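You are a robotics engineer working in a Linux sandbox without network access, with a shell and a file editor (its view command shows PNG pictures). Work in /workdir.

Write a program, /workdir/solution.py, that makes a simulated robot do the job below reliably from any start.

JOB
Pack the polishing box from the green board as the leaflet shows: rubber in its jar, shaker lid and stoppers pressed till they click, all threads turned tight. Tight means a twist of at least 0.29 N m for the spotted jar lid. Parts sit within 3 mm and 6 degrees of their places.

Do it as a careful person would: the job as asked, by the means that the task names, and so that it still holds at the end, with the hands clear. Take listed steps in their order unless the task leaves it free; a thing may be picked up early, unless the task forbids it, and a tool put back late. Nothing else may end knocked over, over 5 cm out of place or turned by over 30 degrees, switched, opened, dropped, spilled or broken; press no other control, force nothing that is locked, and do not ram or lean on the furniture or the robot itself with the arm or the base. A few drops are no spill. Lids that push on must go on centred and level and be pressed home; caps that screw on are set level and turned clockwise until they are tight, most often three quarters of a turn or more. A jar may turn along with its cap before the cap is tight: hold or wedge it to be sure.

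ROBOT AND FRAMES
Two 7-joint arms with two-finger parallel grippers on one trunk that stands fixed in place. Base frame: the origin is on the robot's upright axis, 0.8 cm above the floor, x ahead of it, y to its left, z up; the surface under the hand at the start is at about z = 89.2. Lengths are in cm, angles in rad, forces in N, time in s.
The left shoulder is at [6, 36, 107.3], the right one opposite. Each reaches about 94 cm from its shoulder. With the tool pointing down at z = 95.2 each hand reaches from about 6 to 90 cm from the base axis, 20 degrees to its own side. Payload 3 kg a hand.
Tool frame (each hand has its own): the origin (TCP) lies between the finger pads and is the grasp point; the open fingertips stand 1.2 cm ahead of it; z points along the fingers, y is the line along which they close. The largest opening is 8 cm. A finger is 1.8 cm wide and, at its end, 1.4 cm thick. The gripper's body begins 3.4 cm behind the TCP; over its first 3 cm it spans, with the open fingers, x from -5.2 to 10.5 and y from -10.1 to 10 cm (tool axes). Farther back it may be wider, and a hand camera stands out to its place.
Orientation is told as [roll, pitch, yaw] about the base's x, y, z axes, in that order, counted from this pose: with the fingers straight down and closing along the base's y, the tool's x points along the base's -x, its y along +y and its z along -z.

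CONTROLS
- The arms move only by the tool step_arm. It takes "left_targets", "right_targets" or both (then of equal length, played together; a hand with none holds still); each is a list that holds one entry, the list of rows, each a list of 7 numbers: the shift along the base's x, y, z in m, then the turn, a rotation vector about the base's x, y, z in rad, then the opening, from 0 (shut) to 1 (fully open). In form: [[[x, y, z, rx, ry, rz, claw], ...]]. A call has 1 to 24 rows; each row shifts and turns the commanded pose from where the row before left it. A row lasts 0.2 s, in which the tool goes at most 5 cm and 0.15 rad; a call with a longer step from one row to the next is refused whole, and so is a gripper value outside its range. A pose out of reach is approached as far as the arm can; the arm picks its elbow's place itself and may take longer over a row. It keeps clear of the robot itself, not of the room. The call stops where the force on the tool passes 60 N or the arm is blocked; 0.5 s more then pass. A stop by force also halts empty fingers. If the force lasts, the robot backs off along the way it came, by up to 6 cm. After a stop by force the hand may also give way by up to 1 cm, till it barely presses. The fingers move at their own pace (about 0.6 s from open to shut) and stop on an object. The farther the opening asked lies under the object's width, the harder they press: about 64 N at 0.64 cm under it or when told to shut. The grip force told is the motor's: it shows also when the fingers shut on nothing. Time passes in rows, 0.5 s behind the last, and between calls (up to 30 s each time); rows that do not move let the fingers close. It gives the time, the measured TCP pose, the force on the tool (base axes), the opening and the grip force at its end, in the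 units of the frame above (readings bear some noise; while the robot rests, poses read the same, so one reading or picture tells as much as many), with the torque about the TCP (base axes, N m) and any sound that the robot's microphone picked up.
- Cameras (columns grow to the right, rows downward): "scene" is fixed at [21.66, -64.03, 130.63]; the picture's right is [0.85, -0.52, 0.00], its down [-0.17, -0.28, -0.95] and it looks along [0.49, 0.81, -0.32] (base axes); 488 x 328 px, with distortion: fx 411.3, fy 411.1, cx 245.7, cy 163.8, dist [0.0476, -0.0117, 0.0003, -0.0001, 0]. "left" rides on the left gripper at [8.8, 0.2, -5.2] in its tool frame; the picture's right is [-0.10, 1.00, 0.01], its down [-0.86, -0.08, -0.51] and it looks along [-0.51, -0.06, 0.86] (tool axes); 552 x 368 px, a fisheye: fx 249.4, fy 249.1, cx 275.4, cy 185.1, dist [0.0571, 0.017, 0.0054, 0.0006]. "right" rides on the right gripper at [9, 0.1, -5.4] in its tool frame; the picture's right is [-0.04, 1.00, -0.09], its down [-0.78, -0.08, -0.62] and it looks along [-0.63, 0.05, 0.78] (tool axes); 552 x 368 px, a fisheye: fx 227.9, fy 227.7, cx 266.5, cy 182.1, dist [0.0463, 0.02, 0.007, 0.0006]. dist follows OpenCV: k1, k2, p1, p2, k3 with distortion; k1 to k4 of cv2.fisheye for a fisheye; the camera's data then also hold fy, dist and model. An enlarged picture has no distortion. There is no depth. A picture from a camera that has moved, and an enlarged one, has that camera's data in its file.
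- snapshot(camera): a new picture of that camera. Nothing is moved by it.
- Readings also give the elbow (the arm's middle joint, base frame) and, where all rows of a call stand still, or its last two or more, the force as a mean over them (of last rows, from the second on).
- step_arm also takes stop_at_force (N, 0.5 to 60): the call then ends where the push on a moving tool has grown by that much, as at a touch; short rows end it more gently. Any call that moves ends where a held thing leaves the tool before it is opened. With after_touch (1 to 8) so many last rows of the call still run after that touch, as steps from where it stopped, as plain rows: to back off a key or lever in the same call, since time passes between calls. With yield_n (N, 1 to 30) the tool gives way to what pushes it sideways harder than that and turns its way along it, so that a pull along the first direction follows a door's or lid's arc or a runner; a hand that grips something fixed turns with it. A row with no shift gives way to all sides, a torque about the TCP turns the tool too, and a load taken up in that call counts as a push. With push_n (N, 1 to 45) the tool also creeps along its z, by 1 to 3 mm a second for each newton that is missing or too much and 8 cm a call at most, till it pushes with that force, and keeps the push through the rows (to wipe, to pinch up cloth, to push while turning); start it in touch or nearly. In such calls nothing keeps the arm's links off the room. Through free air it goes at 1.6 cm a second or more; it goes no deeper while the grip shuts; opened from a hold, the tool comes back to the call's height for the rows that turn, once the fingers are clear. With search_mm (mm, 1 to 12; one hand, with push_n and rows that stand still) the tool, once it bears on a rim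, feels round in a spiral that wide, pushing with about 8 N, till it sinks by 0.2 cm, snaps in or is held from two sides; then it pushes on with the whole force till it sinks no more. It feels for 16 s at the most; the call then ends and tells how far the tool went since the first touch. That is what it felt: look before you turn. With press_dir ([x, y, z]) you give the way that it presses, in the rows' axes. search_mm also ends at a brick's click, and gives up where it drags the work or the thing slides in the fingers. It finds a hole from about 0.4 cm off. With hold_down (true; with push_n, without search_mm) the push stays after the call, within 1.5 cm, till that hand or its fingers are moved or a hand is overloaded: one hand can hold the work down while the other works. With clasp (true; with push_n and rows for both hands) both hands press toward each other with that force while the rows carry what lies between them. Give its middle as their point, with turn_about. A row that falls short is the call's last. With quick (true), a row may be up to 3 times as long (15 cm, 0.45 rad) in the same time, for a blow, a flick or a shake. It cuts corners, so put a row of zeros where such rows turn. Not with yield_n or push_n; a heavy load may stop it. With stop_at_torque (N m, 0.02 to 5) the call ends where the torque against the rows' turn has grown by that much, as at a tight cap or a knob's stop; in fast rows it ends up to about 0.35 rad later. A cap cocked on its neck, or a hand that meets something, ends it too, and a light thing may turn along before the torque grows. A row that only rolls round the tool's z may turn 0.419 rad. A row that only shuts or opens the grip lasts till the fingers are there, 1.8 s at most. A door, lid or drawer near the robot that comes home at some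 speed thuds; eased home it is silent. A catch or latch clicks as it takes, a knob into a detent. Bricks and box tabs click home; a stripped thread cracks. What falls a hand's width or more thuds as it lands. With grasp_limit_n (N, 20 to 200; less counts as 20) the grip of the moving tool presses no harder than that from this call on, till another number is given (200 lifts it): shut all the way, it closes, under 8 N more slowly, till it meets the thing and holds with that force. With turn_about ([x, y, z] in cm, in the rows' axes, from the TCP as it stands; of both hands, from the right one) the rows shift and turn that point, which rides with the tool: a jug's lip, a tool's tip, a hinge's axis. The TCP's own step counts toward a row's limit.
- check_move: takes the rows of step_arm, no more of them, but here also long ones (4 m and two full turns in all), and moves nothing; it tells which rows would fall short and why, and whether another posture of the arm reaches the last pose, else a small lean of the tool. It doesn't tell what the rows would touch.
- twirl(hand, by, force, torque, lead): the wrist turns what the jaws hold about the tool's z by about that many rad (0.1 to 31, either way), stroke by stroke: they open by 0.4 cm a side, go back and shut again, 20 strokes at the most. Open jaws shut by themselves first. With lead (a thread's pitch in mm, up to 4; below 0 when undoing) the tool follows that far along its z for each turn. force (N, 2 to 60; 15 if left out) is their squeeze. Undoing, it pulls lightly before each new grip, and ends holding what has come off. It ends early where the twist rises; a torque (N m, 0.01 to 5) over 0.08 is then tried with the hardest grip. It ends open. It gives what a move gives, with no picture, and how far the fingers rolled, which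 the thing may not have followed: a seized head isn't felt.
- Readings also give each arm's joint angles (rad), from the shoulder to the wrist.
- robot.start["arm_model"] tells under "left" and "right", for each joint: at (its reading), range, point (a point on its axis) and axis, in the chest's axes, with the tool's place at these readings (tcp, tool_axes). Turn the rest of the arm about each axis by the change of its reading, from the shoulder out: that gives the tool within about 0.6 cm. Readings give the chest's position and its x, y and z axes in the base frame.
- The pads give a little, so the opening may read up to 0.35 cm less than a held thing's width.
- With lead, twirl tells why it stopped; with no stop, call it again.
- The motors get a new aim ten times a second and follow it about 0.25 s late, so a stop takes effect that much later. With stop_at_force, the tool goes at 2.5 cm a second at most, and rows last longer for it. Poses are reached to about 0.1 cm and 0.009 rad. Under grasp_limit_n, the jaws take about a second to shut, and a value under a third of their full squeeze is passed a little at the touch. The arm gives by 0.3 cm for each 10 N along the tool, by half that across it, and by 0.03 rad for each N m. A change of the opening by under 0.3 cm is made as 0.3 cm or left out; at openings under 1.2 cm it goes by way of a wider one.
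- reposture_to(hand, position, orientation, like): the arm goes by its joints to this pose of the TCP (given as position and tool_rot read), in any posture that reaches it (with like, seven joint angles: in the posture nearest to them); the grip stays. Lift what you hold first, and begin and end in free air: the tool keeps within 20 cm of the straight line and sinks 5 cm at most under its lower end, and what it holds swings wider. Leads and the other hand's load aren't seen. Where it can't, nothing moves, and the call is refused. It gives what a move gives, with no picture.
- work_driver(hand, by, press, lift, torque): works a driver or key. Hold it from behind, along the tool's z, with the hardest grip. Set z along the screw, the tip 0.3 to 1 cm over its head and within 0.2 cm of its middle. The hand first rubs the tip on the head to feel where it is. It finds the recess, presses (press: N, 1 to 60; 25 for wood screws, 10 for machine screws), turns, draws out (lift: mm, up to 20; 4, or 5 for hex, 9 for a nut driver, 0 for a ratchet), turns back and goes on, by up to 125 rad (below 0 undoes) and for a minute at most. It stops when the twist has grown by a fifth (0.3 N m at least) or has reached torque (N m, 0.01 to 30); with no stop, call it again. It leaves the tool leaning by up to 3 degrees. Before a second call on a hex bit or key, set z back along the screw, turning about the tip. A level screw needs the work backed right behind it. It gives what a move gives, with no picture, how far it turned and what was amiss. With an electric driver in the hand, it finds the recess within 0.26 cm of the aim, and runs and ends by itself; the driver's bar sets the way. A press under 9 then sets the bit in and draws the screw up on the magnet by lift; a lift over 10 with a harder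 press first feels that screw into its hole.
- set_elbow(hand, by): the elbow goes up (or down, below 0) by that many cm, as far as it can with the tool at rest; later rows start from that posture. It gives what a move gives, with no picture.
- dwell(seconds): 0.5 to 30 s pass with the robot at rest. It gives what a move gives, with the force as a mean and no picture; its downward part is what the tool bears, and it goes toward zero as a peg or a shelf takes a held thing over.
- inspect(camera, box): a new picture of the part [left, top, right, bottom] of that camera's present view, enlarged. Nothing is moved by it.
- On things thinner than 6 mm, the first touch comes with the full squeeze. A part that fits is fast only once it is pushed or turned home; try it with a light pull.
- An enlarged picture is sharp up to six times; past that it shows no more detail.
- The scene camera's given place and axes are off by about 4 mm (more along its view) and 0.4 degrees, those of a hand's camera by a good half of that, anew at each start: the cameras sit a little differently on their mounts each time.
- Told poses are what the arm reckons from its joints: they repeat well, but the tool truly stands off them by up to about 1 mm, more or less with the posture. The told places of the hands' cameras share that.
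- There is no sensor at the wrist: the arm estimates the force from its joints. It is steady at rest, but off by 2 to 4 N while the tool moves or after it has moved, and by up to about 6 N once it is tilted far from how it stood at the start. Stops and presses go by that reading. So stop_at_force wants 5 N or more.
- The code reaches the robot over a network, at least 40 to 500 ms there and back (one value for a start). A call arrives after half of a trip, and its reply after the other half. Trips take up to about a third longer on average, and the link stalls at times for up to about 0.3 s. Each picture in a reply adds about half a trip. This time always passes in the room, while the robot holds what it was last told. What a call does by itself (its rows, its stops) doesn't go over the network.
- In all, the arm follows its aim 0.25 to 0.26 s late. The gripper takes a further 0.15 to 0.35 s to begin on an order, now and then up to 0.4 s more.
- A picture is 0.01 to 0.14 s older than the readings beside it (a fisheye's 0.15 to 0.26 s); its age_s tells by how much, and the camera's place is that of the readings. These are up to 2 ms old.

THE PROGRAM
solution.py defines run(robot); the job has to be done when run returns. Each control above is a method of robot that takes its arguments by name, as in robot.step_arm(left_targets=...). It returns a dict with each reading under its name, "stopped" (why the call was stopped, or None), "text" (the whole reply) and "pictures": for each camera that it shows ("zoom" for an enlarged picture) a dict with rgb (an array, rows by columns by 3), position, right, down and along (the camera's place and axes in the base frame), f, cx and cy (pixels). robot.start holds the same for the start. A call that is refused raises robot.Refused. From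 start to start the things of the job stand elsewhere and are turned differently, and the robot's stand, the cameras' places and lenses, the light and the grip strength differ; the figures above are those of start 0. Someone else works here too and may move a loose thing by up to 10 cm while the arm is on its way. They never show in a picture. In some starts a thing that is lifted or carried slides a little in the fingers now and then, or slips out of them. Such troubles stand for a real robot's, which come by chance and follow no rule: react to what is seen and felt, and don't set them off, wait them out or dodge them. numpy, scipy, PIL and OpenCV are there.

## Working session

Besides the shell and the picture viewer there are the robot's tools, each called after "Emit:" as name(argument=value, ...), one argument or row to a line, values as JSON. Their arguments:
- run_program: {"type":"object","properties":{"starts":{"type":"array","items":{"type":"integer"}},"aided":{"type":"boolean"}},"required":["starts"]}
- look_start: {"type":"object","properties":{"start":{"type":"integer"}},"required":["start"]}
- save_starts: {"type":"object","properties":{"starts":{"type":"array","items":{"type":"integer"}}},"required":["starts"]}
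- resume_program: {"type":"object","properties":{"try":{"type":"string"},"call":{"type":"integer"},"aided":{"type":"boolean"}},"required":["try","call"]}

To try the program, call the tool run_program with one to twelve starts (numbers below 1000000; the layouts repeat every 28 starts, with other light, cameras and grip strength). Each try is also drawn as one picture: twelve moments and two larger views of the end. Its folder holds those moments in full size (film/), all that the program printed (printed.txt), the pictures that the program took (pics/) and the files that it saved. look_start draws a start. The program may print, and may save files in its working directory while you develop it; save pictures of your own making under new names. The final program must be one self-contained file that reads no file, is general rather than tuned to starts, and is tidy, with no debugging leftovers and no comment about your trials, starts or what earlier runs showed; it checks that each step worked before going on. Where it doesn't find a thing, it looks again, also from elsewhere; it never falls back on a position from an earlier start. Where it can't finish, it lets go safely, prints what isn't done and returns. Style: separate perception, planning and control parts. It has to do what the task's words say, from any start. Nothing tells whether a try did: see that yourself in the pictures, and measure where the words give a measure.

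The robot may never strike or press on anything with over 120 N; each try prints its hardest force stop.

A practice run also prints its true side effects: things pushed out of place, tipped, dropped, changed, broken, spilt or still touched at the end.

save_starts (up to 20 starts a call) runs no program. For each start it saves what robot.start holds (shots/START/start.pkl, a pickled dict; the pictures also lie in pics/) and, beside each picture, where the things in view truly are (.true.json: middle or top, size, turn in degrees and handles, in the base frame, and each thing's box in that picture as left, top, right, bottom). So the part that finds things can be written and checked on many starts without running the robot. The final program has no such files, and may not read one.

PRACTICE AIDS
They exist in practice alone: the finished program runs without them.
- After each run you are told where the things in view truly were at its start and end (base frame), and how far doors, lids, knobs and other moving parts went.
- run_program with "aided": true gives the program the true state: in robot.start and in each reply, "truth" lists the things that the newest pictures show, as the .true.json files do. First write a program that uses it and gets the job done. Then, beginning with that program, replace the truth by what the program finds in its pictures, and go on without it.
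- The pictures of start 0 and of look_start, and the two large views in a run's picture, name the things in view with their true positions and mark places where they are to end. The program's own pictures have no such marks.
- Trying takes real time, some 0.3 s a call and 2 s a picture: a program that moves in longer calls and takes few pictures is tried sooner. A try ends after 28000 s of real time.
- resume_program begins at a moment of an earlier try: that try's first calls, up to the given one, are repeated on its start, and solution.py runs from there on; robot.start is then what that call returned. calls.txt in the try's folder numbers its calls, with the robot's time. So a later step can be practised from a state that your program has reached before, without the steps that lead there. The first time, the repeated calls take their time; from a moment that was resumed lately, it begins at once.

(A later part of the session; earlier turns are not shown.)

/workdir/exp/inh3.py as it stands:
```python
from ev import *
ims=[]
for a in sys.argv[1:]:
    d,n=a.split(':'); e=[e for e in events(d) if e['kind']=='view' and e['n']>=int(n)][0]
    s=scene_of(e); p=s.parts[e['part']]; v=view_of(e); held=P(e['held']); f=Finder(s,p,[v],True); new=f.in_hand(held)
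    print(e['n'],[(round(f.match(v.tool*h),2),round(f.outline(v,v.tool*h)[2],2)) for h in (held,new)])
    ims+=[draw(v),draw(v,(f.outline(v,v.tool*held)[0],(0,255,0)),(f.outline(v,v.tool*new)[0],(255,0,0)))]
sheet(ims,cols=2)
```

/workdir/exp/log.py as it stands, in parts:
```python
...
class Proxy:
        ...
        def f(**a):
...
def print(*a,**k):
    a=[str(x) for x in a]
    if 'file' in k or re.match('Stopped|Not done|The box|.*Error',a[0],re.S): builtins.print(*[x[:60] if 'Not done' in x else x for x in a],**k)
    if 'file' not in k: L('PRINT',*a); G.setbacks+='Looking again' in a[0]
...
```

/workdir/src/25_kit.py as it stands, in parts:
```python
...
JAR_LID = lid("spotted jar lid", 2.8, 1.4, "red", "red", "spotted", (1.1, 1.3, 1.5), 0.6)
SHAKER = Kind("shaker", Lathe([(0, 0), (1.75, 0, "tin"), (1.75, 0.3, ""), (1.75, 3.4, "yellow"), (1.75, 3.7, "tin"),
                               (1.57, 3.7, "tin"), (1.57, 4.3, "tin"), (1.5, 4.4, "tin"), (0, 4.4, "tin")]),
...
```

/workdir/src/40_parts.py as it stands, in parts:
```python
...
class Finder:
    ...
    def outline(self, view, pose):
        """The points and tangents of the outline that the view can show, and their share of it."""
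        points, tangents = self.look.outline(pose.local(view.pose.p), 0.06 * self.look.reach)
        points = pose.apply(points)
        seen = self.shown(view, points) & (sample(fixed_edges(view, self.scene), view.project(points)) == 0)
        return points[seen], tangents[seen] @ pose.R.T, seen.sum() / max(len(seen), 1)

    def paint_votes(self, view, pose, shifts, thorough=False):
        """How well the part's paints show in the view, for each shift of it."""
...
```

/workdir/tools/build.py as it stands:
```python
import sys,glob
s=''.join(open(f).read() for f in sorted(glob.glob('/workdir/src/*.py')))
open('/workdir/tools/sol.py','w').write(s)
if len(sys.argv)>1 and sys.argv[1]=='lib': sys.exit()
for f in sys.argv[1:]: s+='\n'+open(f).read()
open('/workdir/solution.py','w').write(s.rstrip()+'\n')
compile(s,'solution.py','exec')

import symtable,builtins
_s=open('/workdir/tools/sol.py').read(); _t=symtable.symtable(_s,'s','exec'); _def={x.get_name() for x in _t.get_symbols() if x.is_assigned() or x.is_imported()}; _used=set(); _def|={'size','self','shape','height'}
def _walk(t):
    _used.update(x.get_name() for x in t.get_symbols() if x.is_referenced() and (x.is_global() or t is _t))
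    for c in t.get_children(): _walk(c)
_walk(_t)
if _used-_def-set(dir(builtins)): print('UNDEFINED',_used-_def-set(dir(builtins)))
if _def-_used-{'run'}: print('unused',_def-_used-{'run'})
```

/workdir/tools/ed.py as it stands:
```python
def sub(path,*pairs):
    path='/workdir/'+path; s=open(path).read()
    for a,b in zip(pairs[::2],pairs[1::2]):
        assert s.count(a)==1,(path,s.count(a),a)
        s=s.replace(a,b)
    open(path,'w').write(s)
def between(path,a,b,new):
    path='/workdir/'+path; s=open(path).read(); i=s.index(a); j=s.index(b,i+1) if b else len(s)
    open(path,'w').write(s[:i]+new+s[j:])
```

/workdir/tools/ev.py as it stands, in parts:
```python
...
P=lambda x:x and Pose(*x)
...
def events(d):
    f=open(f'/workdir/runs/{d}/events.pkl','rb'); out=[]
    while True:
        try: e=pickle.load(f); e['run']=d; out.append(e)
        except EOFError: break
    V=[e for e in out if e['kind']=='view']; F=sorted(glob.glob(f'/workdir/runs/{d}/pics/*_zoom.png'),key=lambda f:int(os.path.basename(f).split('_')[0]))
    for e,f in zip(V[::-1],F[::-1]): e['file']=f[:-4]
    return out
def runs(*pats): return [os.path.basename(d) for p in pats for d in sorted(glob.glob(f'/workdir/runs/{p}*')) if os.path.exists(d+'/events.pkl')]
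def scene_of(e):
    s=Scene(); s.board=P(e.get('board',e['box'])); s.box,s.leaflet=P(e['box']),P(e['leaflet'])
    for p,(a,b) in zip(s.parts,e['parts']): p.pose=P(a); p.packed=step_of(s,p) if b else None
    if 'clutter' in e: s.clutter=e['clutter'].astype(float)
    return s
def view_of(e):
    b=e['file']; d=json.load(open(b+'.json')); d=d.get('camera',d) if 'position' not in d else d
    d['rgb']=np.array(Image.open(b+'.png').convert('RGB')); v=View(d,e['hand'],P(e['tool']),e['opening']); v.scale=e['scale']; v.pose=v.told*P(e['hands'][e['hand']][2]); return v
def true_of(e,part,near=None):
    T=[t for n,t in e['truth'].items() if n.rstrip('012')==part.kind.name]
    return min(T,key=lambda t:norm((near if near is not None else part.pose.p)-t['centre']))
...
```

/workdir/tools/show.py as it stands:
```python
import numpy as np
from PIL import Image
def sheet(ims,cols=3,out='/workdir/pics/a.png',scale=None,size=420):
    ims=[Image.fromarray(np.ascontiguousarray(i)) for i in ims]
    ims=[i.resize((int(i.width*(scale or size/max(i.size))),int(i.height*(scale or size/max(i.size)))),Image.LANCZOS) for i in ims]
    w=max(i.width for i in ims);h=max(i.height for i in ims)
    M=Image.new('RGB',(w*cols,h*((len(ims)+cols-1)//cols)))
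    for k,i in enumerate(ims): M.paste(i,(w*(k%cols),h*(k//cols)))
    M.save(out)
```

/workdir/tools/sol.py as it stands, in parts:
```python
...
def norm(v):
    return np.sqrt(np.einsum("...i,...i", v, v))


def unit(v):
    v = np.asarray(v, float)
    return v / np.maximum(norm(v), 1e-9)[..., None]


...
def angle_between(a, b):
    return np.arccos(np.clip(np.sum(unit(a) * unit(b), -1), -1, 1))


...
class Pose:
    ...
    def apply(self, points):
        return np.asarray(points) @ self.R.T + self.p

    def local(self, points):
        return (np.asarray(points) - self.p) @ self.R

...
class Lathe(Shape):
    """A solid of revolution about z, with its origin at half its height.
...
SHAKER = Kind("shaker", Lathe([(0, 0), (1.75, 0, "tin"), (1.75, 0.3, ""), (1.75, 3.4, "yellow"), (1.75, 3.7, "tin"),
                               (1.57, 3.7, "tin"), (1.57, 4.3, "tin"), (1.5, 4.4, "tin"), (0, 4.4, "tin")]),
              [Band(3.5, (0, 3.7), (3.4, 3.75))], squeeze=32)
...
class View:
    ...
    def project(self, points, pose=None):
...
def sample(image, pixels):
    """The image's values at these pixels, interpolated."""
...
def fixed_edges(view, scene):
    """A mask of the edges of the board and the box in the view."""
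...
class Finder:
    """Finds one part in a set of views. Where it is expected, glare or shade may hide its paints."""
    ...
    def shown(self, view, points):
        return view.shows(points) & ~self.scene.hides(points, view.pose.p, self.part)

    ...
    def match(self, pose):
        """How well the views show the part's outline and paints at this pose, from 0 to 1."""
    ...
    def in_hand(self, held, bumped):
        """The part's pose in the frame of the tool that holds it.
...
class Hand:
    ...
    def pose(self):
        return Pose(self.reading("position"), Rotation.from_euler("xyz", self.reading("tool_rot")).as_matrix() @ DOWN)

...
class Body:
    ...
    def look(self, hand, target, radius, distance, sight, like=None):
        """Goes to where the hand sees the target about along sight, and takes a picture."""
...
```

```bash
cd /workdir && cat > exp/inh5.py <<'EOF'
from ev import *
from multiprocessing import Pool
def tl(pose,t):
    a=np.degrees(angle_between(pose.axis,Z)); b=t.get('tilt',0); return min(abs(a-b),abs(180-a-b))
class F2(Finder):
    def outline(self, view, pose):
        eye=pose.local(view.pose.p)
        points, tangents = self.look.outline(eye, 0.06 * self.look.reach)
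        broad=abs(np.sum(tangents*unit(points-eye),-1))<0.96
        points = pose.apply(points)
        seen = broad&self.shown(view, points) & (sample(fixed_edges(view, self.scene), view.project(points)) == 0)
        return points[seen], tangents[seen] @ pose.R.T, seen.sum() / max(len(seen), 1)
def one(d):
    E=[e for e in events(d) if e['kind']=='view']; first=None; out=[]; n=0
    for e in E:
        if 'take' in e['stack']: first=True; continue
        if 'regard' not in e['stack'] or not first: continue
        first=False; n+=1
        s=scene_of(e); p=s.parts[e['part']]; v=view_of(e); held=P(e['held']); pose=v.tool*held; t=true_of(e,p,pose.p)
        if p.kind.soft: continue
        fs=[F(s,p,[v],True) for F in (Finder,F2)]; c=np.array(t['centre']); new=[v.tool*f.in_hand(held,False) for f in fs]
        if max(norm(x.p-c) for x in new+[pose])>.3 or max(tl(x,t) for x in new+[pose])>3:
            out.append(f"{d} {e['n']} {p.kind.name[-10:]} prior {norm(pose.p-c):.2f} {tl(pose,t):.0f} m{fs[0].match(pose):.2f} s{fs[0].outline(v,pose)[2]:.2f} "+' '.join(f"| {norm(x.p-c):.2f} {tl(x,t):.0f} m{f.match(x):.2f}" for f,x in zip(fs,new)))
    return n,out
if __name__=='__main__':
    R=Pool(2).map(one,runs(*sys.argv[1:]),1); print(sum(n for n,_ in R)); print('\n'.join(sum([o for _,o in R],[])))
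EOF
time ./py exp/inh5.py 037 038 040
```

```text
610
037_start107 196 shaker prior 0.14 0 m0.44 s0.39 | 0.13 6 m0.86 | 0.13 6 m0.86
037_start108 325 llac stick prior 0.25 4 m0.81 s0.70 | 0.25 4 m0.81 | 0.25 4 m0.81
037_start110 342 ish bottle prior 0.68 0 m0.28 s0.50 | 0.11 0 m0.80 | 0.11 0 m0.80
037_start112 200 shaker prior 0.18 0 m0.51 s0.41 | 0.35 0 m0.84 | 0.35 0 m0.84
037_start112 321 llac stick prior 0.41 3 m0.36 s0.62 | 0.25 3 m0.89 | 0.25 3 m0.89
037_start115 240 ed jar lid prior 0.34 3 m0.34 s0.59 | 0.08 3 m1.21 | 0.08 3 m1.21
037_start96 112 jar prior 0.51 0 m0.22 s0.77 | 0.18 1 m1.12 | 0.18 1 m1.12
037_start98 272 shaker prior 0.05 0 m0.55 s0.39 | 0.31 0 m0.85 | 0.31 0 m0.85
038_start116 284 shaker prior 0.07 0 m0.46 s0.47 | 0.09 4 m0.92 | 0.09 4 m0.92
038_start118 434 stopper prior 0.38 0 m0.19 s0.57 | 0.06 0 m0.94 | 0.06 0 m0.94
038_start120 66 jar prior 0.48 0 m0.34 s0.48 | 0.06 0 m1.13 | 0.06 0 m1.13
038_start120 244 shaker prior 0.12 0 m0.53 s0.48 | 0.11 4 m0.89 | 0.11 4 m0.89
038_start122 354 llac stick prior 0.11 1 m0.43 s0.35 | 0.67 0 m1.05 | 0.11 1 m0.44
038_start122 513 stopper prior 0.09 0 m0.57 s0.35 | 0.12 3 m0.93 | 0.12 3 m0.93
038_start124 247 shaker prior 0.22 2 m0.46 s0.42 | 0.26 5 m1.06 | 0.26 5 m1.06
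038_start124 526 oil bottle prior 0.40 3 m0.45 s0.56 | 0.18 2 m0.86 | 0.18 2 m0.86
038_start125 483 stopper prior 0.36 0 m0.13 s0.26 | 0.36 0 m0.13 | 0.36 0 m0.13
038_start126 197 shaker prior 0.14 0 m0.45 s0.42 | 0.16 5 m0.80 | 0.16 5 m0.80
038_start127 622 brush prior 0.26 3 m0.33 s0.60 | 0.18 0 m0.82 | 0.32 2 m0.75
040_start128 304 shaker prior 0.03 0 m0.43 s0.31 | 0.08 6 m0.81 | 0.08 6 m0.81
040_start129 306 shaker prior 0.13 0 m0.60 s0.42 | 0.19 4 m1.00 | 0.19 4 m0.99
040_start129 352 llac stick prior 0.08 0 m0.44 s0.30 | 1.88 46 m1.08 | 0.05 0 m0.78
040_start129 389 llac stick prior 0.08 0 m0.35 s0.30 | 1.78 46 m1.03 | 0.11 0 m0.78
040_start129 427 llac stick prior 0.08 0 m0.42 s0.35 | 1.79 46 m0.97 | 0.07 1 m0.81
040_start131 417 rit bottle prior 0.41 2 m0.46 s0.56 | 0.17 2 m0.99 | 0.17 2 m0.98
040_start135 323 cork block prior 0.28 3 m0.32 s0.64 | 0.16 7 m1.20 | 0.16 7 m1.20
real	2m0.906s
user	3m42.920s
sys	0m4.034s
```

```bash
cd /workdir && cat > /tmp/e4.py <<'EOF'
from ed import *
sub('src/40_parts.py','''        points, tangents = self.look.outline(pose.local(view.pose.p), 0.06 * self.look.reach)
        points = pose.apply(points)
        seen = self.shown(view, points) & (sample(fixed_edges(view, self.scene), view.project(points)) == 0)
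        return points[seen], tangents[seen] @ pose.R.T, seen.sum() / max(len(seen), 1)
''','''        points, tangents = self.look.outline(pose.local(view.pose.p), 0.06 * self.look.reach)
        points, tangents = pose.apply(points), tangents @ pose.R.T
        end_on = abs(np.sum(tangents * unit(points - view.pose.p), -1)) > 0.96
        seen = self.shown(view, points) & ~end_on & (sample(fixed_edges(view, self.scene), view.project(points)) == 0)
        return points[seen], tangents[seen], seen.sum() / max(len(seen), 1)
''')
EOF
./py /tmp/e4.py; ./py tools/build.py exp/log.py; sed -i 's/f.in_hand(held)/f.in_hand(held,False)/; s/sheet(ims,cols=2)/sheet(ims,cols=2,size=700)/' exp/inh3.py; ./py exp/inh3.py 037_start107:196 038_start124:247
```

```text
196 [(np.float64(0.44), np.float64(0.39)), (np.float64(0.86), np.float64(0.39))]
247 [(np.float64(0.46), np.float64(0.42)), (np.float64(1.06), np.float64(0.39))]
```

View /workdir/pics/a.png

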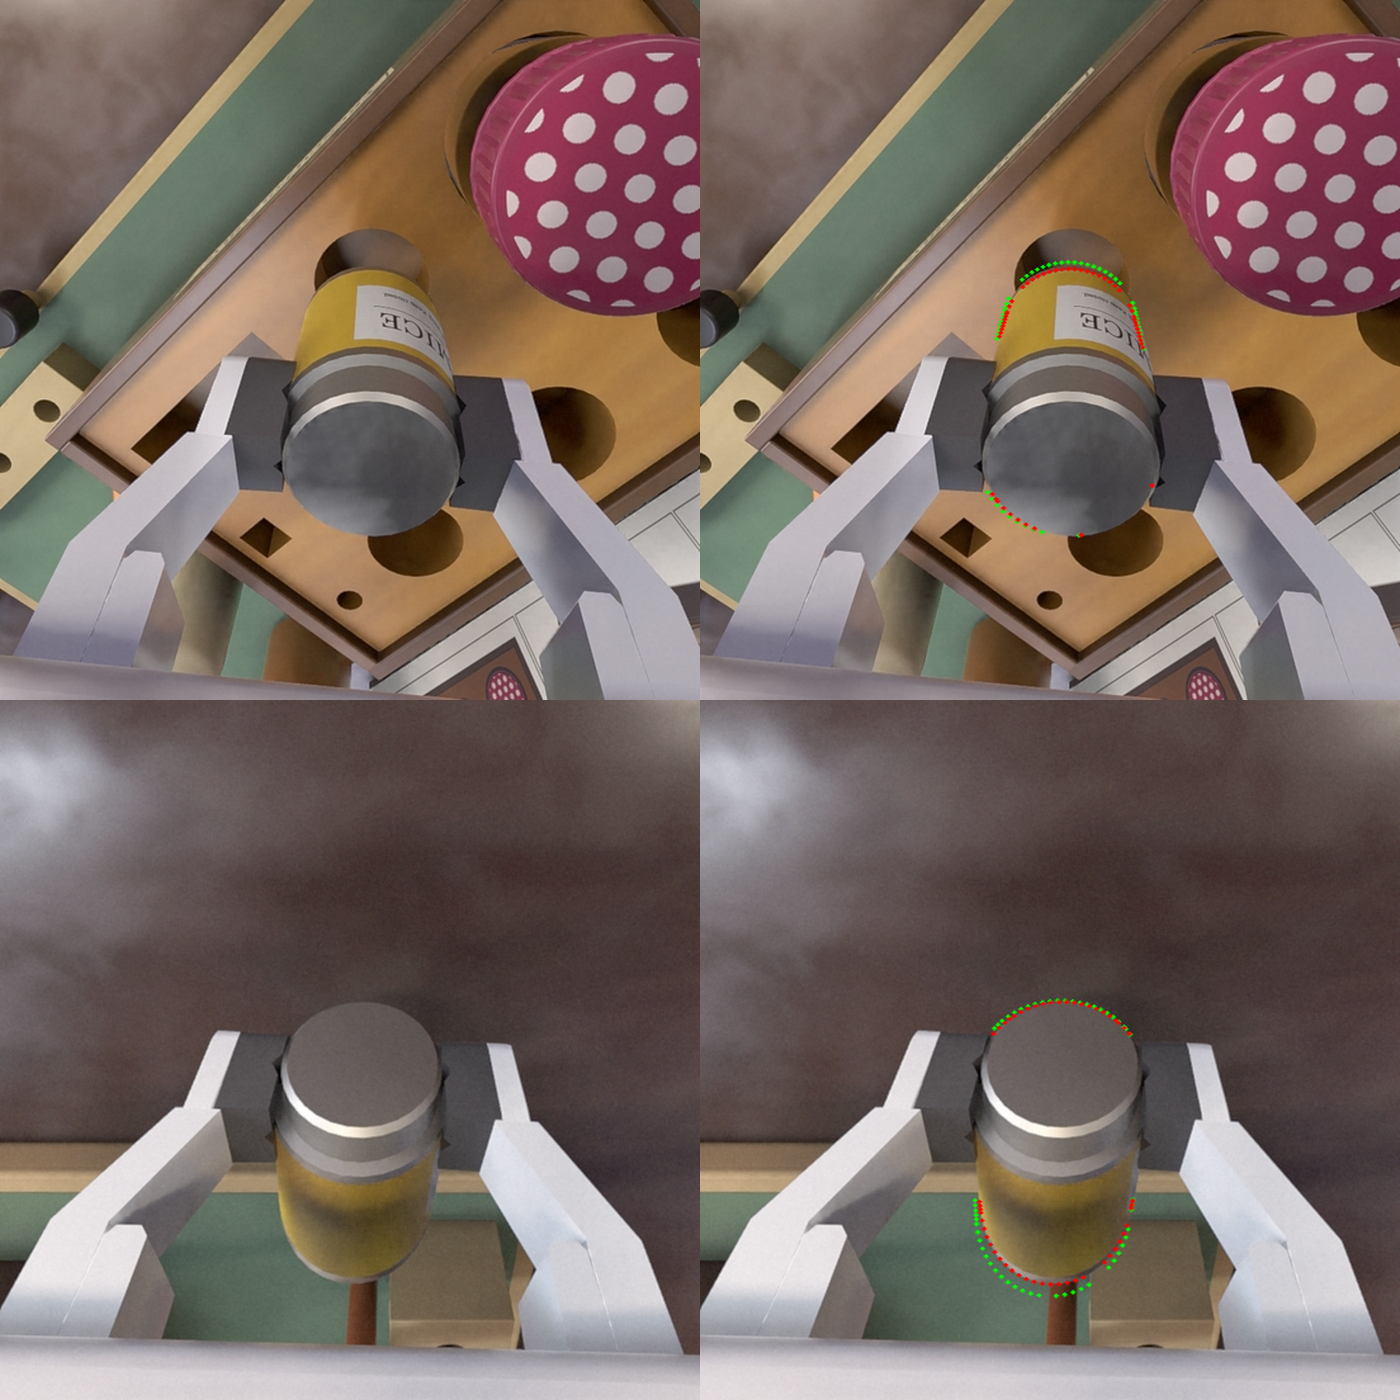

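```bash
cd /workdir && cat > exp/shk.py <<'EOF'
from ev import *
import collections
def prof(a,b,c,d): return Lathe([(0, 0), (1.75-a, 0, "tin"), (1.75, b, ""), (1.75, 3.4, "yellow"), (1.75, 3.6, "tin"),(1.57, 3.8, "tin"), (1.57, 4.4-d, "tin"), (1.57-c, 4.4, "tin"), (0, 4.4, "tin")])
V={'old':SHAKER.look}; V.update({k:prof(*k) for k in [(.1,.1,.07,.1),(.15,.15,.07,.1),(.2,.2,.07,.1),(.15,.15,.12,.12),(.2,.2,.12,.12),(.25,.25,.12,.12),(.2,.2,.16,.16),(.15,.25,.12,.12)]})
M=collections.defaultdict(list); A=collections.defaultdict(list)
for d in runs(*sys.argv[1:]):
    first=None
    for e in events(d):
        if e['kind']!='view': continue
        if 'take' in e['stack']: first=True; continue
        if 'regard' not in e['stack'] or not first: continue
        first=False
        s=scene_of(e); p=s.parts[e['part']]; v=view_of(e); pose=v.tool*P(e['held'])
        A[p.kind.name].append(Finder(s,p,[v],True).match(pose))
        if p.kind is SHAKER:
            for k,l in V.items():
                f=Finder(s,p,[v],True); f.look=l; M[k].append(f.match(pose))
for D in (M,A):
    for k,v in D.items(): print(k,len(v),np.percentile(v,[10,50,90]))
EOF
./py exp/shk.py 037 038 040
```

```text
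old 40 [0.44 0.6  0.71]
(0.1, 0.1, 0.07, 0.1) 40 [0.47 0.66 0.8 ]
(0.15, 0.15, 0.07, 0.1) 40 [0.48 0.7  0.84]
(0.2, 0.2, 0.07, 0.1) 40 [0.5  0.71 0.88]
(0.15, 0.15, 0.12, 0.12) 40 [0.43 0.65 0.79]
(0.2, 0.2, 0.12, 0.12) 40 [0.46 0.67 0.83]
(0.25, 0.25, 0.12, 0.12) 40 [0.48 0.69 0.88]
(0.2, 0.2, 0.16, 0.16) 40 [0.43 0.65 0.79]
(0.15, 0.25, 0.12, 0.12) 40 [0.48 0.72 0.85]
jar 36 [0.42 0.8  0.97]
rubber 39 [0.27 0.43 0.6 ]
spotted jar lid 36 [0.69 0.87 1.03]
shaker 40 [0.44 0.6  0.71]
shaker lid 36 [0.47 0.72 0.93]
polish bottle 45 [0.57 0.72 0.88]
spirit bottle 51 [0.51 0.79 0.95]
oil bottle 48 [0.53 0.75 0.93]
shellac stick 67 [0.37 0.69 0.91]
cork block 47 [0.39 0.73 0.98]
stopper 127 [0.46 0.73 0.95]
brush 38 [0.52 0.77 1.01]
```

```bash
cd /workdir && cat > /tmp/e5.py <<'EOF'
from ed import *
sub('src/25_kit.py','''[(0, 0), (1.75, 0, "tin"), (1.75, 0.3, ""), (1.75, 3.4, "yellow")''','''[(0, 0), (1.57, 0, "tin"), (1.75, 0.22, ""), (1.75, 3.4, "yellow")''')
EOF
./py /tmp/e5.py; ./py tools/build.py exp/log.py; awk 'length>120{print FILENAME":"FNR": "$0}' src/*.py; cp -r src bak/src11
```

```text
(no output)
```

Emit:
run_program(
  starts=[140,141,142,143,144,145,146,147,148,149,150,151],
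  aided=true,
)

```text
start 140: the program ran to its end; ended at 1202 s after 607 calls; force stops 0; side effects: none; picture: runs/041_start140/film.png
truly, at the start (base frame, cm): stone polish bottle middle [74.8, -4.9, 95.3], turned 53.0 degrees; stone spirit bottle middle [70.2, -23.9, 91.2], turned 164.0 degrees; stone oil bottle middle [67.9, -2.7, 95.3], turned -139.0 degrees; small rubber jar middle [68.9, 51.0, 92.6], turned -79.0 degrees; small polishing rubber middle [77.0, 48.2, 92.0], turned -172.0 degrees; pumice shaker middle [69.9, 34.2, 92.6], turned -74.0 degrees; short polish brush middle [65.4, 44.1, 96.6], turned 174.0 degrees; shellac stick middle [58.8, -3.2, 91.1], turned 131.0 degrees; small cork block middle [50.7, -15.2, 90.5], turned 18.0 degrees; cork stopper middle [57.9, -8.5, 91.5], turned -40.0 degrees; cork stopper middle [51.1, 2.3, 90.3], turned 140.0 degrees; cork stopper middle [47.5, -5.6, 90.3], turned 89.0 degrees; spotted jar lid middle [74.4, 40.6, 91.1], turned 110.0 degrees; shaker lid middle [90.7, 38.5, 89.8], turned 155.0 degrees; fitted polishing box middle [68.5, 14.6, 92.9], turned -104.0 degrees; baize work board middle [68.7, 14.6, 91.1], turned -104.0 degrees
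truly, at the end (base frame, cm): stone polish bottle middle [74.8, 21.0, 96.5], turned -30.0 degrees; stone spirit bottle middle [73.0, 13.9, 96.5], turned 76.0 degrees; stone oil bottle middle [71.4, 7.5, 96.5], turned -124.0 degrees; small rubber jar middle [66.8, 22.5, 96.0], turned 172.0 degrees; small polishing rubber middle [66.6, 22.5, 95.8], turned 98.0 degrees; pumice shaker middle [64.5, 15.8, 95.2], turned -69.0 degrees; short polish brush middle [70.7, 3.5, 97.8], turned 69.0 degrees; shellac stick middle [66.5, 4.6, 95.0], turned -14.0 degrees; small cork block middle [62.6, 8.6, 95.0], turned -104.0 degrees; cork stopper middle [74.8, 21.0, 101.5], turned 61.0 degrees; cork stopper middle [73.0, 13.9, 101.5], turned -91.0 degrees; cork stopper middle [71.4, 7.5, 101.5], turned -104.0 degrees; spotted jar lid middle [66.8, 22.5, 99.1], turned 50.0 degrees; shaker lid middle [64.5, 15.8, 97.2], turned 62.0 degrees
The box is packed.

start 141: the program ran to its end; ended at 1353 s after 657 calls; force stops 0; side effects: none; picture: runs/041_start141/film.png
truly, at the start (base frame, cm): stone polish bottle middle [54.2, -23.7, 95.1], turned -66.0 degrees; stone spirit bottle middle [62.1, -23.9, 95.1], turned -31.0 degrees; stone oil bottle middle [59.6, -19.3, 95.1], turned -46.0 degrees; small rubber jar middle [76.5, 12.2, 93.6], turned -164.0 degrees; small polishing rubber middle [72.3, 33.1, 91.8], turned -25.0 degrees; pumice shaker middle [66.9, 16.4, 92.4], turned 35.0 degrees; short polish brush middle [65.6, 26.1, 96.5], turned -139.0 degrees; shellac stick middle [51.5, -14.6, 90.9], turned 103.0 degrees; small cork block middle [43.0, -3.8, 90.3], turned 96.0 degrees; cork stopper middle [42.0, -21.6, 91.3], turned 85.0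 degrees; cork stopper middle [44.8, -27.2, 90.1], turned 145.0 degrees; cork stopper middle [57.2, -34.8, 90.1], turned 172.0 degrees; spotted jar lid middle [80.9, 24.9, 90.5], turned -180.0 degrees; shaker lid middle [87.8, 16.8, 89.6], turned 23.0 degrees; fitted polishing box middle [63.4, -0.8, 92.7], turned -114.0 degrees; leaflet middle [87.0, -11.1, 102.3], turned -114.0 degrees
truly, at the end (base frame, cm): stone polish bottle middle [70.6, 4.6, 96.3], turned -90.0 degrees; stone spirit bottle middle [67.8, -2.1, 96.3], turned 22.0 degrees; stone oil bottle middle [65.0, -8.2, 96.3], turned -59.0 degrees; small rubber jar middle [62.9, 7.3, 95.8], turned 131.0 degrees; small polishing rubber middle [63.1, 7.2, 95.6], turned -71.0 degrees; pumice shaker middle [59.8, 1.2, 95.0], turned -178.0 degrees; short polish brush middle [63.8, -12.0, 97.6], turned 97.0 degrees; shellac stick middle [59.7, -10.3, 94.8], turned 66.0 degrees; small cork block middle [56.6, -5.7, 94.8], turned -114.0 degrees; cork stopper middle [70.6, 4.6, 101.4], turned 122.0 degrees; cork stopper middle [67.8, -2.1, 101.4], turned 62.0 degrees; cork stopper middle [65.0, -8.2, 101.4], turned 16.0 degrees; spotted jar lid middle [62.9, 7.3, 98.9], turned -47.0 degrees; shaker lid middle [59.8, 1.2, 97.1], turned -60.0 degrees
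The box is packed.

start 142: the program ran to its end; ended at 1060 s after 524 calls; force stops 0; side effects: none; picture: runs/041_start142/film.png
truly, at the start (base frame, cm): stone polish bottle middle [69.3, -22.0, 95.5], turned 177.0 degrees; stone spirit bottle middle [65.9, -29.1, 95.5], turned -49.0 degrees; stone oil bottle middle [61.7, -18.7, 95.5], turned -52.0 degrees; small rubber jar middle [68.0, 34.5, 92.8], turned -18.0 degrees; small polishing rubber middle [63.6, 23.0, 93.4], turned 85.0 degrees; pumice shaker middle [68.4, 15.3, 92.8], turned 127.0 degrees; short polish brush middle [59.1, 29.3, 96.8], turned -38.0 degrees; shellac stick middle [55.9, -17.3, 91.3], turned 127.0 degrees; small cork block middle [49.6, -29.3, 92.4], turned -121.0 degrees; cork stopper middle [55.4, -25.6, 91.7], turned 69.0 degrees; cork stopper middle [45.1, -13.9, 90.5], turned -105.0 degrees; cork stopper middle [48.5, -5.1, 90.5], turned -42.0 degrees; spotted jar lid middle [72.0, 24.1, 91.3], turned -118.0 degrees; shaker lid middle [82.5, 26.4, 90.6], turned -99.0 degrees; checked polishing rubber middle [77.6, 37.2, 91.7]; fitted polishing box middle [63.6, -0.1, 93.1], turned -100.0 degrees
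truly, at the end (base frame, cm): stone polish bottle middle [69.3, 6.8, 96.7], turned 98.0 degrees; stone spirit bottle middle [68.1, -0.4, 96.7], turned -29.0 degrees; stone oil bottle middle [66.9, -6.9, 96.7], turned -41.0 degrees; small rubber jar middle [61.2, 7.7, 96.2], turned -74.0 degrees; small polishing rubber middle [61.0, 7.7, 96.0], turned 69.0 degrees; pumice shaker middle [59.6, 0.9, 95.4], turned 137.0 degrees; short polish brush middle [66.7, -11.1, 98.1], turned 12.0 degrees; shellac stick middle [62.4, -10.1, 95.2], turned 79.0 degrees; small cork block middle [58.2, -6.5, 95.2], turned -100.0 degrees; cork stopper middle [69.3, 6.8, 101.8], turned -110.0 degrees; cork stopper middle [66.9, -6.9, 101.8], turned 132.0 degrees; cork stopper middle [68.1, -0.4, 101.8], turned -151.0 degrees; spotted jar lid middle [61.2, 7.7, 99.3], turned -116.0 degrees; shaker lid middle [59.6, 0.9, 97.5], turned -154.0 degrees
The box is packed.

start 143: the program ran to its end; ended at 1192 s after 572 calls; force stops 0; side effects: none; picture: runs/041_start143/film.png
truly, at the start (base frame, cm): stone polish bottle middle [66.4, -21.8, 96.8], turned -93.0 degrees; stone spirit bottle middle [65.7, -41.3, 92.7], turned -20.0 degrees; stone oil bottle middle [40.5, -17.3, 92.4], turned 71.0 degrees; small rubber jar middle [72.6, 16.2, 95.3], turned 136.0 degrees; small polishing rubber middle [76.8, 29.3, 93.5], turned 159.0 degrees; pumice shaker middle [63.2, 14.2, 94.1], turned -28.0 degrees; short polish brush middle [66.8, 23.9, 98.2], turned -63.0 degrees; shellac stick middle [59.6, -21.5, 92.6], turned 12.0 degrees; small cork block middle [60.6, -26.5, 94.1], turned 172.0 degrees; cork stopper middle [52.5, -22.9, 93.4], turned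 143.0 degrees; cork stopper middle [53.7, -19.1, 93.4], turned -114.0 degrees; cork stopper middle [52.2, -28.4, 93.0], turned 47.0 degrees; spotted jar lid middle [88.6, 21.2, 92.1], turned 43.0 degrees; shaker lid middle [69.2, 31.1, 91.3], turned 178.0 degrees; fitted polishing box middle [67.8, -3.1, 94.4], turned -107.0 degrees; checked polishing rubber middle [86.1, 32.4, 93.0]
truly, at the end (base frame, cm): stone polish bottle middle [74.3, 3.1, 98.0], turned -180.0 degrees; stone spirit bottle middle [72.1, -3.9, 98.0], turned -148.0 degrees; stone oil bottle middle [70.2, -10.2, 98.0], turned -34.0 degrees; small rubber jar middle [66.2, 5.0, 97.5], turned 81.0 degrees; small polishing rubber middle [66.0, 4.9, 97.3], turned 61.0 degrees; pumice shaker middle [63.9, -1.6, 96.7], turned -145.0 degrees; short polish brush middle [69.4, -14.2, 99.3], turned -3.0 degrees; shellac stick middle [65.2, -12.9, 96.5], turned -17.0 degrees; small cork block middle [61.5, -8.6, 96.5], turned -107.0 degrees; cork stopper middle [74.3, 3.1, 103.0], turned -114.0 degrees; cork stopper middle [72.1, -3.9, 103.0], turned -101.0 degrees; cork stopper middle [70.2, -10.2, 103.0], turned 60.0 degrees; spotted jar lid middle [66.2, 5.0, 100.6], turned 140.0 degrees; shaker lid middle [63.9, -1.6, 98.7], turned 171.0 degrees
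The box is packed.

start 144: the program ran to its end; ended at 1578 s after 720 calls; force stops 0; side effects: none; picture: runs/041_start144/film.png
truly, at the start (base frame, cm): stone polish bottle middle [81.9, -32.6, 95.6], turned 116.0 degrees; stone spirit bottle middle [97.5, -39.5, 91.4], turned 61.0 degrees; stone oil bottle middle [76.1, -29.0, 95.6], turned -77.0 degrees; small rubber jar middle [65.4, 24.7, 92.9], turned 169.0 degrees; small polishing rubber middle [78.6, 26.9, 91.3], turned 176.0 degrees; pumice shaker middle [62.2, 5.0, 92.9], turned -126.0 degrees; short polish brush middle [56.0, 15.8, 96.9], turned 59.0 degrees; shellac stick middle [70.9, -27.0, 91.3], turned 100.0 degrees; small cork block middle [76.7, -40.1, 92.5], turned -90.0 degrees; cork stopper middle [58.1, -27.3, 90.6], turned 24.0 degrees; cork stopper middle [66.5, -44.9, 90.6], turned -69.0 degrees; cork stopper middle [60.8, -32.1, 90.6], turned -24.0 degrees; spotted jar lid middle [67.4, 13.9, 91.4], turned 148.0 degrees; shaker lid middle [77.2, 16.1, 91.2], turned -60.0 degrees; checked polishing rubber middle [70.9, 30.3, 91.7]; fitted polishing box middle [71.5, -9.6, 93.2], turned -79.0 degrees
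truly, at the end (base frame, cm): stone polish bottle middle [74.3, -1.2, 96.8], turned 107.0 degrees; stone spirit bottle middle [75.8, -8.3, 96.8], turned 110.0 degrees; stone oil bottle middle [77.1, -14.9, 96.8], turned 24.0 degrees; small rubber jar middle [66.4, -3.4, 96.3], turned 36.0 degrees; small polishing rubber middle [66.4, -3.3, 96.0], turned -5.0 degrees; pumice shaker middle [67.3, -10.2, 95.5], turned 125.0 degrees; short polish brush middle [78.2, -18.7, 98.1], turned -10.0 degrees; shellac stick middle [73.9, -19.5, 95.3], turned 101.0 degrees; small cork block middle [68.6, -17.4, 95.3], turned -79.0 degrees; cork stopper middle [74.3, -1.2, 101.8], turned -97.0 degrees; cork stopper middle [77.1, -14.9, 101.8], turned -33.0 degrees; cork stopper middle [75.8, -8.3, 101.8], turned 124.0 degrees; spotted jar lid middle [66.4, -3.4, 99.3], turned 103.0 degrees; shaker lid middle [67.3, -10.2, 97.5], turned -108.0 degrees; lid middle [75.5, 51.7, 103.6], turned -65.0 degrees; polish dish middle [64.7, 40.6, 91.2], turned -68.0 degrees
The box is packed.

start 145: the program ran to its end; ended at 976 s after 569 calls; force stops 0; side effects: none; picture: runs/041_start145/film.png
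truly, at the start (base frame, cm): stone polish bottle middle [63.6, -30.0, 95.7], turned -67.0 degrees; stone spirit bottle middle [62.3, -36.2, 95.7], turned 169.0 degrees; stone oil bottle middle [56.6, -30.1, 95.7], turned 167.0 degrees; small rubber jar middle [59.6, 18.5, 94.2], turned 153.0 degrees; small polishing rubber middle [65.4, 10.4, 93.6], turned 124.0 degrees; pumice shaker middle [50.9, 10.2, 93.0], turned -78.0 degrees; short polish brush middle [53.8, 17.2, 97.1], turned -72.0 degrees; shellac stick middle [49.6, -26.2, 91.5], turned 137.0 degrees; small cork block middle [53.2, -37.8, 93.0], turned 167.0 degrees; cork stopper middle [45.7, -23.0, 92.3], turned 178.0 degrees; cork stopper middle [40.3, -33.6, 91.9], turned 130.0 degrees; cork stopper middle [40.4, -23.0, 90.7], turned 163.0 degrees; spotted jar lid middle [78.1, 16.1, 90.9], turned -168.0 degrees; shaker lid middle [72.1, 10.1, 91.4], turned -148.0 degrees; fitted polishing box middle [57.4, -9.5, 93.3], turned -101.0 degrees; leaflet middle [82.6, -14.9, 102.9], turned -100.0 degrees
truly, at the end (base frame, cm): stone polish bottle middle [63.2, -2.7, 96.9], turned -41.0 degrees; stone spirit bottle middle [61.8, -9.9, 96.9], turned -173.0 degrees; stone oil bottle middle [60.5, -16.3, 96.9], turned -175.0 degrees; small rubber jar middle [55.1, -1.5, 96.4], turned 109.0 degrees; small polishing rubber middle [55.1, -1.4, 96.2], turned 86.0 degrees; pumice shaker middle [53.3, -8.3, 95.6], turned -99.0 degrees; short polish brush middle [60.1, -20.5, 98.2], turned -102.0 degrees; shellac stick middle [55.8, -19.6, 95.4], turned 168.0 degrees; small cork block middle [51.6, -15.5, 95.4], turned -102.0 degrees; cork stopper middle [63.2, -2.7, 101.9], turned -132.0 degrees; cork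 stopper middle [61.8, -9.9, 101.9], turned 168.0 degrees; cork stopper middle [60.5, -16.3, 101.9], turned -169.0 degrees; spotted jar lid middle [55.1, -1.5, 99.5], turned 100.0 degrees; shaker lid middle [53.3, -8.3, 97.6], turned -179.0 degrees; polish dish middle [63.6, 40.5, 91.2], turned -35.0 degrees
The box is packed.

start 146: the program ran to its end; ended at 1038 s after 617 calls; force stops 0; side effects: none; picture: runs/041_start146/film.png
truly, at the start (base frame, cm): stone polish bottle middle [81.8, -8.7, 96.5], turned 169.0 degrees; stone spirit bottle middle [75.7, -16.7, 96.5], turned -85.0 degrees; stone oil bottle middle [75.1, -10.2, 96.5], turned -111.0 degrees; small rubber jar middle [88.5, 23.1, 95.0], turned -93.0 degrees; small polishing rubber middle [76.2, 25.3, 94.3], turned -169.0 degrees; pumice shaker middle [70.5, 30.8, 93.8], turned -128.0 degrees; short polish brush middle [71.6, 36.0, 97.9], turned 3.0 degrees; shellac stick middle [66.7, -7.4, 92.2], turned 143.0 degrees; small cork block middle [70.6, -18.9, 93.8], turned 150.0 degrees; cork stopper middle [56.0, -13.7, 91.5], turned 111.0 degrees; cork stopper middle [59.2, 4.1, 91.5], turned -172.0 degrees; cork stopper middle [60.4, -18.9, 91.5], turned -121.0 degrees; spotted jar lid middle [83.1, 34.3, 92.3], turned -145.0 degrees; shaker lid middle [83.7, 46.9, 90.9], turned -127.0 degrees; fitted polishing box middle [75.1, 9.3, 94.1], turned -102.0 degrees; baize work board middle [75.3, 9.2, 92.3], turned -102.0 degrees
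truly, at the end (base frame, cm): stone polish bottle middle [80.9, 15.9, 97.7], turned 107.0 degrees; stone spirit bottle middle [79.4, 8.7, 97.7], turned -168.0 degrees; stone oil bottle middle [78.2, 2.3, 97.7], turned 17.0 degrees; small rubber jar middle [72.6, 17.0, 97.2], turned -99.0 degrees; small polishing rubber middle [72.6, 16.8, 96.9], turned 149.0 degrees; pumice shaker middle [70.9, 10.2, 96.4], turned -160.0 degrees; short polish brush middle [77.7, -1.8, 99.0], turned -109.0 degrees; shellac stick middle [73.4, -0.9, 96.2], turned -11.0 degrees; small cork block middle [69.3, 2.9, 96.2], turned -101.0 degrees; cork stopper middle [79.4, 8.7, 102.7], turned 99.0 degrees; cork stopper middle [80.9, 15.9, 102.7], turned -173.0 degrees; cork stopper middle [78.2, 2.3, 102.7], turned -53.0 degrees; spotted jar lid middle [72.6, 17.0, 100.2], turned 139.0 degrees; shaker lid middle [70.9, 10.2, 98.4], turned 82.0 degrees
The box is packed.

start 147: the program ran to its end; ended at 1015 s after 518 calls; force stops 0; side effects: none; picture: runs/041_start147/film.png
truly, at the start (base frame, cm): stone polish bottle middle [55.3, -16.9, 95.7], turned 70.0 degrees; stone spirit bottle middle [63.6, -18.0, 95.7], turned -29.0 degrees; stone oil bottle middle [62.0, -8.2, 95.7], turned 2.0 degrees; small rubber jar middle [59.0, 41.9, 93.0], turned 73.0 degrees; small polishing rubber middle [63.7, 26.0, 93.5], turned 67.0 degrees; pumice shaker middle [76.4, 38.4, 91.8], turned 24.0 degrees; short polish brush middle [57.3, 34.9, 97.1], turned -86.0 degrees; shellac stick middle [54.9, -6.8, 91.4], turned 70.0 degrees; small cork block middle [44.6, -3.7, 92.5], turned 5.0 degrees; cork stopper middle [39.1, -16.4, 90.6], turned 80.0 degrees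; cork stopper middle [46.4, 1.8, 90.7], turned 110.0 degrees; cork stopper middle [41.4, -8.3, 90.7], turned -124.0 degrees; spotted jar lid middle [68.7, 39.8, 90.3], turned 121.0 degrees; shaker lid middle [57.6, 27.7, 91.3], turned 13.0 degrees; fitted polishing box middle [61.7, 8.2, 93.3], turned -100.0 degrees; baize work board middle [61.9, 8.2, 91.5], turned -100.0 degrees
truly, at the end (base frame, cm): stone polish bottle middle [67.4, 15.2, 96.9], turned 99.0 degrees; stone spirit bottle middle [66.1, 8.0, 96.9], turned 101.0 degrees; stone oil bottle middle [65.1, 1.4, 96.9], turned 2.0 degrees; small rubber jar middle [59.3, 15.8, 96.4], turned -31.0 degrees; small polishing rubber middle [59.1, 15.8, 96.1], turned 40.0 degrees; pumice shaker middle [57.8, 9.1, 95.6], turned 5.0 degrees; short polish brush middle [64.7, -2.6, 98.2], turned -167.0 degrees; shellac stick middle [60.4, -2.0, 95.4], turned 170.0 degrees; small cork block middle [56.3, 1.9, 95.4], turned 80.0 degrees; cork stopper middle [66.1, 8.0, 101.9], turned -51.0 degrees; cork stopper middle [67.4, 15.2, 101.9], turned -10.0 degrees; cork stopper middle [65.1, 1.4, 101.9], turned 115.0 degrees; spotted jar lid middle [59.3, 15.8, 99.4], turned -113.0 degrees; shaker lid middle [57.8, 9.1, 97.6], turned -67.0 degrees
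The box is packed.

start 148: the program ran to its end; ended at 1087 s after 590 calls; force stops 0; side effects: none; picture: runs/041_start148/film.png
truly, at the start (base frame, cm): stone polish bottle middle [67.2, -15.0, 95.9], turned 127.0 degrees; stone spirit bottle middle [66.6, -25.9, 95.9], turned 118.0 degrees; stone oil bottle middle [47.5, -18.6, 95.9], turned -129.0 degrees; small rubber jar middle [71.9, 26.8, 94.4], turned -76.0 degrees; small polishing rubber middle [88.7, 29.9, 92.5], turned -57.0 degrees; pumice shaker middle [64.3, 21.9, 93.2], turned -23.0 degrees; short polish brush middle [65.1, 32.5, 97.3], turned -55.0 degrees; shellac stick middle [55.7, -12.8, 91.7], turned 114.0 degrees; small cork block middle [57.1, -21.0, 93.2], turned 98.0 degrees; cork stopper middle [60.3, -15.5, 92.1], turned 180.0 degrees; cork stopper middle [40.6, -18.3, 90.9], turned 162.0 degrees; cork stopper middle [45.0, -7.5, 90.9], turned -35.0 degrees; spotted jar lid middle [73.4, 35.6, 91.2], turned -42.0 degrees; shaker lid middle [80.1, 26.1, 91.6], turned -36.0 degrees; fitted polishing box middle [64.6, 5.5, 93.5], turned -110.0 degrees; baize work board middle [64.8, 5.4, 91.7], turned -110.0 degrees
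truly, at the end (base frame, cm): stone polish bottle middle [71.5, 11.3, 97.1], turned 47.0 degrees; stone spirit bottle middle [69.0, 4.4, 97.1], turned -112.0 degrees; stone oil bottle middle [66.7, -1.9, 97.1], turned -104.0 degrees; small rubber jar middle [63.5, 13.6, 96.6], turned 166.0 degrees; small polishing rubber middle [63.6, 13.7, 96.3], turned -60.0 degrees; pumice shaker middle [60.8, 7.2, 95.8], turned -144.0 degrees; short polish brush middle [65.6, -5.8, 98.4], turned -175.0 degrees; shellac stick middle [61.5, -4.3, 95.6], turned 160.0 degrees; small cork block middle [58.0, 0.2, 95.6], turned 70.0 degrees; cork stopper middle [69.0, 4.4, 102.1], turned -130.0 degrees; cork stopper middle [71.5, 11.3, 102.1], turned -138.0 degrees; cork stopper middle [66.7, -1.9, 102.1], turned -125.0 degrees; spotted jar lid middle [63.5, 13.6, 99.7], turned 37.0 degrees; shaker lid middle [60.8, 7.2, 97.8], turned -76.0 degrees
The box is packed.

start 149: the program ran to its end; ended at 1161 s after 625 calls; force stops 0; side effects: none; picture: runs/041_start149/film.png
truly, at the start (base frame, cm): stone polish bottle middle [59.1, -39.1, 97.1], turned 117.0 degrees; stone spirit bottle middle [53.7, -48.7, 97.1], turned 54.0 degrees; stone oil bottle middle [50.5, -37.7, 97.1], turned 101.0 degrees; small rubber jar middle [73.2, -6.2, 95.6], turned 44.0 degrees; small polishing rubber middle [69.1, 4.3, 94.9], turned -60.0 degrees; pumice shaker middle [59.3, 0.4, 94.4], turned -100.0 degrees; short polish brush middle [62.4, 6.2, 98.5], turned -94.0 degrees; shellac stick middle [45.4, -33.5, 92.8], turned 129.0 degrees; small cork block middle [43.1, -47.9, 93.9], turned 27.0 degrees; cork stopper middle [35.2, -22.9, 92.1], turned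 137.0 degrees; cork stopper middle [34.1, -30.9, 92.0], turned 26.0 degrees; cork stopper middle [32.7, -39.5, 93.3], turned -95.0 degrees; spotted jar lid middle [77.1, 2.6, 92.7], turned 45.0 degrees; shaker lid middle [88.4, -0.8, 91.5], turned 11.0 degrees; fitted polishing box middle [57.4, -20.4, 94.7], turned -120.0 degrees; baize work board middle [57.6, -20.5, 92.9], turned -120.0 degrees
truly, at the end (base frame, cm): stone polish bottle middle [65.5, -16.0, 98.3], turned 146.0 degrees; stone spirit bottle middle [61.7, -22.3, 98.3], turned 87.0 degrees; stone oil bottle middle [58.4, -28.2, 98.3], turned 94.0 degrees; small rubber jar middle [58.0, -12.3, 97.8], turned 8.0 degrees; small polishing rubber middle [58.1, -12.4, 97.5], turned -149.0 degrees; pumice shaker middle [54.2, -18.1, 97.0], turned 161.0 degrees; short polish brush middle [56.6, -31.7, 99.6], turned -124.0 degrees; shellac stick middle [52.9, -29.5, 96.8], turned 150.0 degrees; small cork block middle [50.3, -24.5, 96.8], turned 60.0 degrees; cork stopper middle [58.4, -28.2, 103.3], turned -165.0 degrees; cork stopper middle [61.7, -22.3, 103.3], turned -142.0 degrees; cork stopper middle [65.5, -16.0, 103.3], turned -56.0 degrees; spotted jar lid middle [58.0, -12.3, 100.8], turned 117.0 degrees; shaker lid middle [54.2, -18.1, 99.0], turned 84.0 degrees
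The box is packed.

start 150: the program ran to its end; ended at 1068 s after 540 calls; force stops 0; side effects: none; picture: runs/041_start150/film.png
truly, at the start (base frame, cm): stone polish bottle middle [73.9, 4.2, 95.8], turned 6.0 degrees; stone spirit bottle middle [55.2, 11.2, 95.8], turned -161.0 degrees; stone oil bottle middle [69.0, -2.1, 95.8], turned 105.0 degrees; small rubber jar middle [77.5, 40.0, 94.3], turned 122.0 degrees; small polishing rubber middle [70.3, 38.3, 93.7], turned -109.0 degrees; pumice shaker middle [89.2, 46.6, 91.9], turned -68.0 degrees; short polish brush middle [62.3, 46.0, 97.1], turned -102.0 degrees; shellac stick middle [63.3, 3.3, 91.6], turned 56.0 degrees; small cork block middle [71.7, -11.6, 91.0], turned -14.0 degrees; cork stopper middle [54.6, 3.0, 92.0], turned -164.0 degrees; cork stopper middle [75.5, -2.4, 92.0], turned -171.0 degrees; cork stopper middle [58.4, -4.3, 92.0], turned -177.0 degrees; spotted jar lid middle [72.5, 53.7, 91.0], turned 96.0 degrees; shaker lid middle [82.9, 50.6, 91.1], turned 157.0 degrees; fitted polishing box middle [69.1, 22.3, 93.4], turned -97.0 degrees; baize work board middle [69.3, 22.2, 91.6], turned -97.0 degrees
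truly, at the end (base frame, cm): stone polish bottle middle [74.4, 29.5, 97.0], turned 28.0 degrees; stone spirit bottle middle [73.5, 22.2, 97.0], turned -158.0 degrees; stone oil bottle middle [72.7, 15.6, 97.0], turned 115.0 degrees; small rubber jar middle [66.3, 29.9, 96.5], turned 94.0 degrees; small polishing rubber middle [66.5, 29.8, 96.3], turned -125.0 degrees; pumice shaker middle [64.9, 23.0, 95.7], turned -25.0 degrees; short polish brush middle [72.6, 11.5, 98.3], turned 172.0 degrees; shellac stick middle [68.2, 12.1, 95.5], turned 83.0 degrees; small cork block middle [63.9, 15.6, 95.5], turned -97.0 degrees; cork stopper middle [74.4, 29.5, 102.0], turned 154.0 degrees; cork stopper middle [73.5, 22.2, 102.0], turned 112.0 degrees; cork stopper middle [72.7, 15.6, 102.0], turned 72.0 degrees; spotted jar lid middle [66.3, 29.9, 99.6], turned -123.0 degrees; shaker lid middle [64.9, 23.0, 97.7], turned -131.0 degrees
The box is packed.

start 151: the program ran to its end; ended at 980 s after 558 calls; force stops 0; side effects: none; picture: runs/041_start151/film.png
truly, at the start (base frame, cm): stone polish bottle middle [65.7, -13.8, 95.3], turned 13.0 degrees; stone spirit bottle middle [63.6, -22.0, 95.3], turned 136.0 degrees; stone oil bottle middle [59.5, -9.9, 95.3], turned -89.0 degrees; small rubber jar middle [73.6, 19.5, 93.8], turned -64.0 degrees; small polishing rubber middle [65.0, 40.2, 92.0], turned 96.0 degrees; pumice shaker middle [77.6, 31.0, 92.6], turned -85.0 degrees; short polish brush middle [58.5, 32.1, 96.7], turned 52.0 degrees; shellac stick middle [55.6, -11.5, 91.1], turned 144.0 degrees; small cork block middle [56.1, -18.4, 92.6], turned -160.0 degrees; cork stopper middle [43.6, -19.1, 91.5], turned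 120.0 degrees; cork stopper middle [41.4, -5.1, 90.3], turned 175.0 degrees; cork stopper middle [48.2, -19.0, 91.5], turned 19.0 degrees; spotted jar lid middle [58.4, 26.7, 91.1], turned -172.0 degrees; shaker lid middle [83.6, 36.8, 89.8], turned -27.0 degrees; fitted polishing box middle [61.3, 5.3, 92.9], turned -103.0 degrees; baize work board middle [61.5, 5.2, 91.1], turned -103.0 degrees
truly, at the end (base frame, cm): stone polish bottle middle [67.4, 11.9, 96.5], turned -70.0 degrees; stone spirit bottle middle [65.7, 4.7, 96.5], turned 150.0 degrees; stone oil bottle middle [64.3, -1.8, 96.5], turned -72.0 degrees; small rubber jar middle [59.2, 13.2, 96.0], turned -131.0 degrees; small polishing rubber middle [59.2, 13.3, 95.8], turned 58.0 degrees; pumice shaker middle [57.3, 6.4, 95.2], turned -87.0 degrees; short polish brush middle [63.7, -5.8, 97.8], turned -28.0 degrees; shellac stick middle [59.5, -4.8, 95.0], turned 167.0 degrees; small cork block middle [55.4, -0.7, 95.0], turned -103.0 degrees; cork stopper middle [65.7, 4.7, 101.5], turned 147.0 degrees; cork stopper middle [64.3, -1.8, 101.5], turned 175.0 degrees; cork stopper middle [67.4, 11.9, 101.5], turned 46.0 degrees; spotted jar lid middle [59.2, 13.2, 99.1], turned -109.0 degrees; shaker lid middle [57.3, 6.4, 97.2], turned 80.0 degrees
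The box is packed.
```

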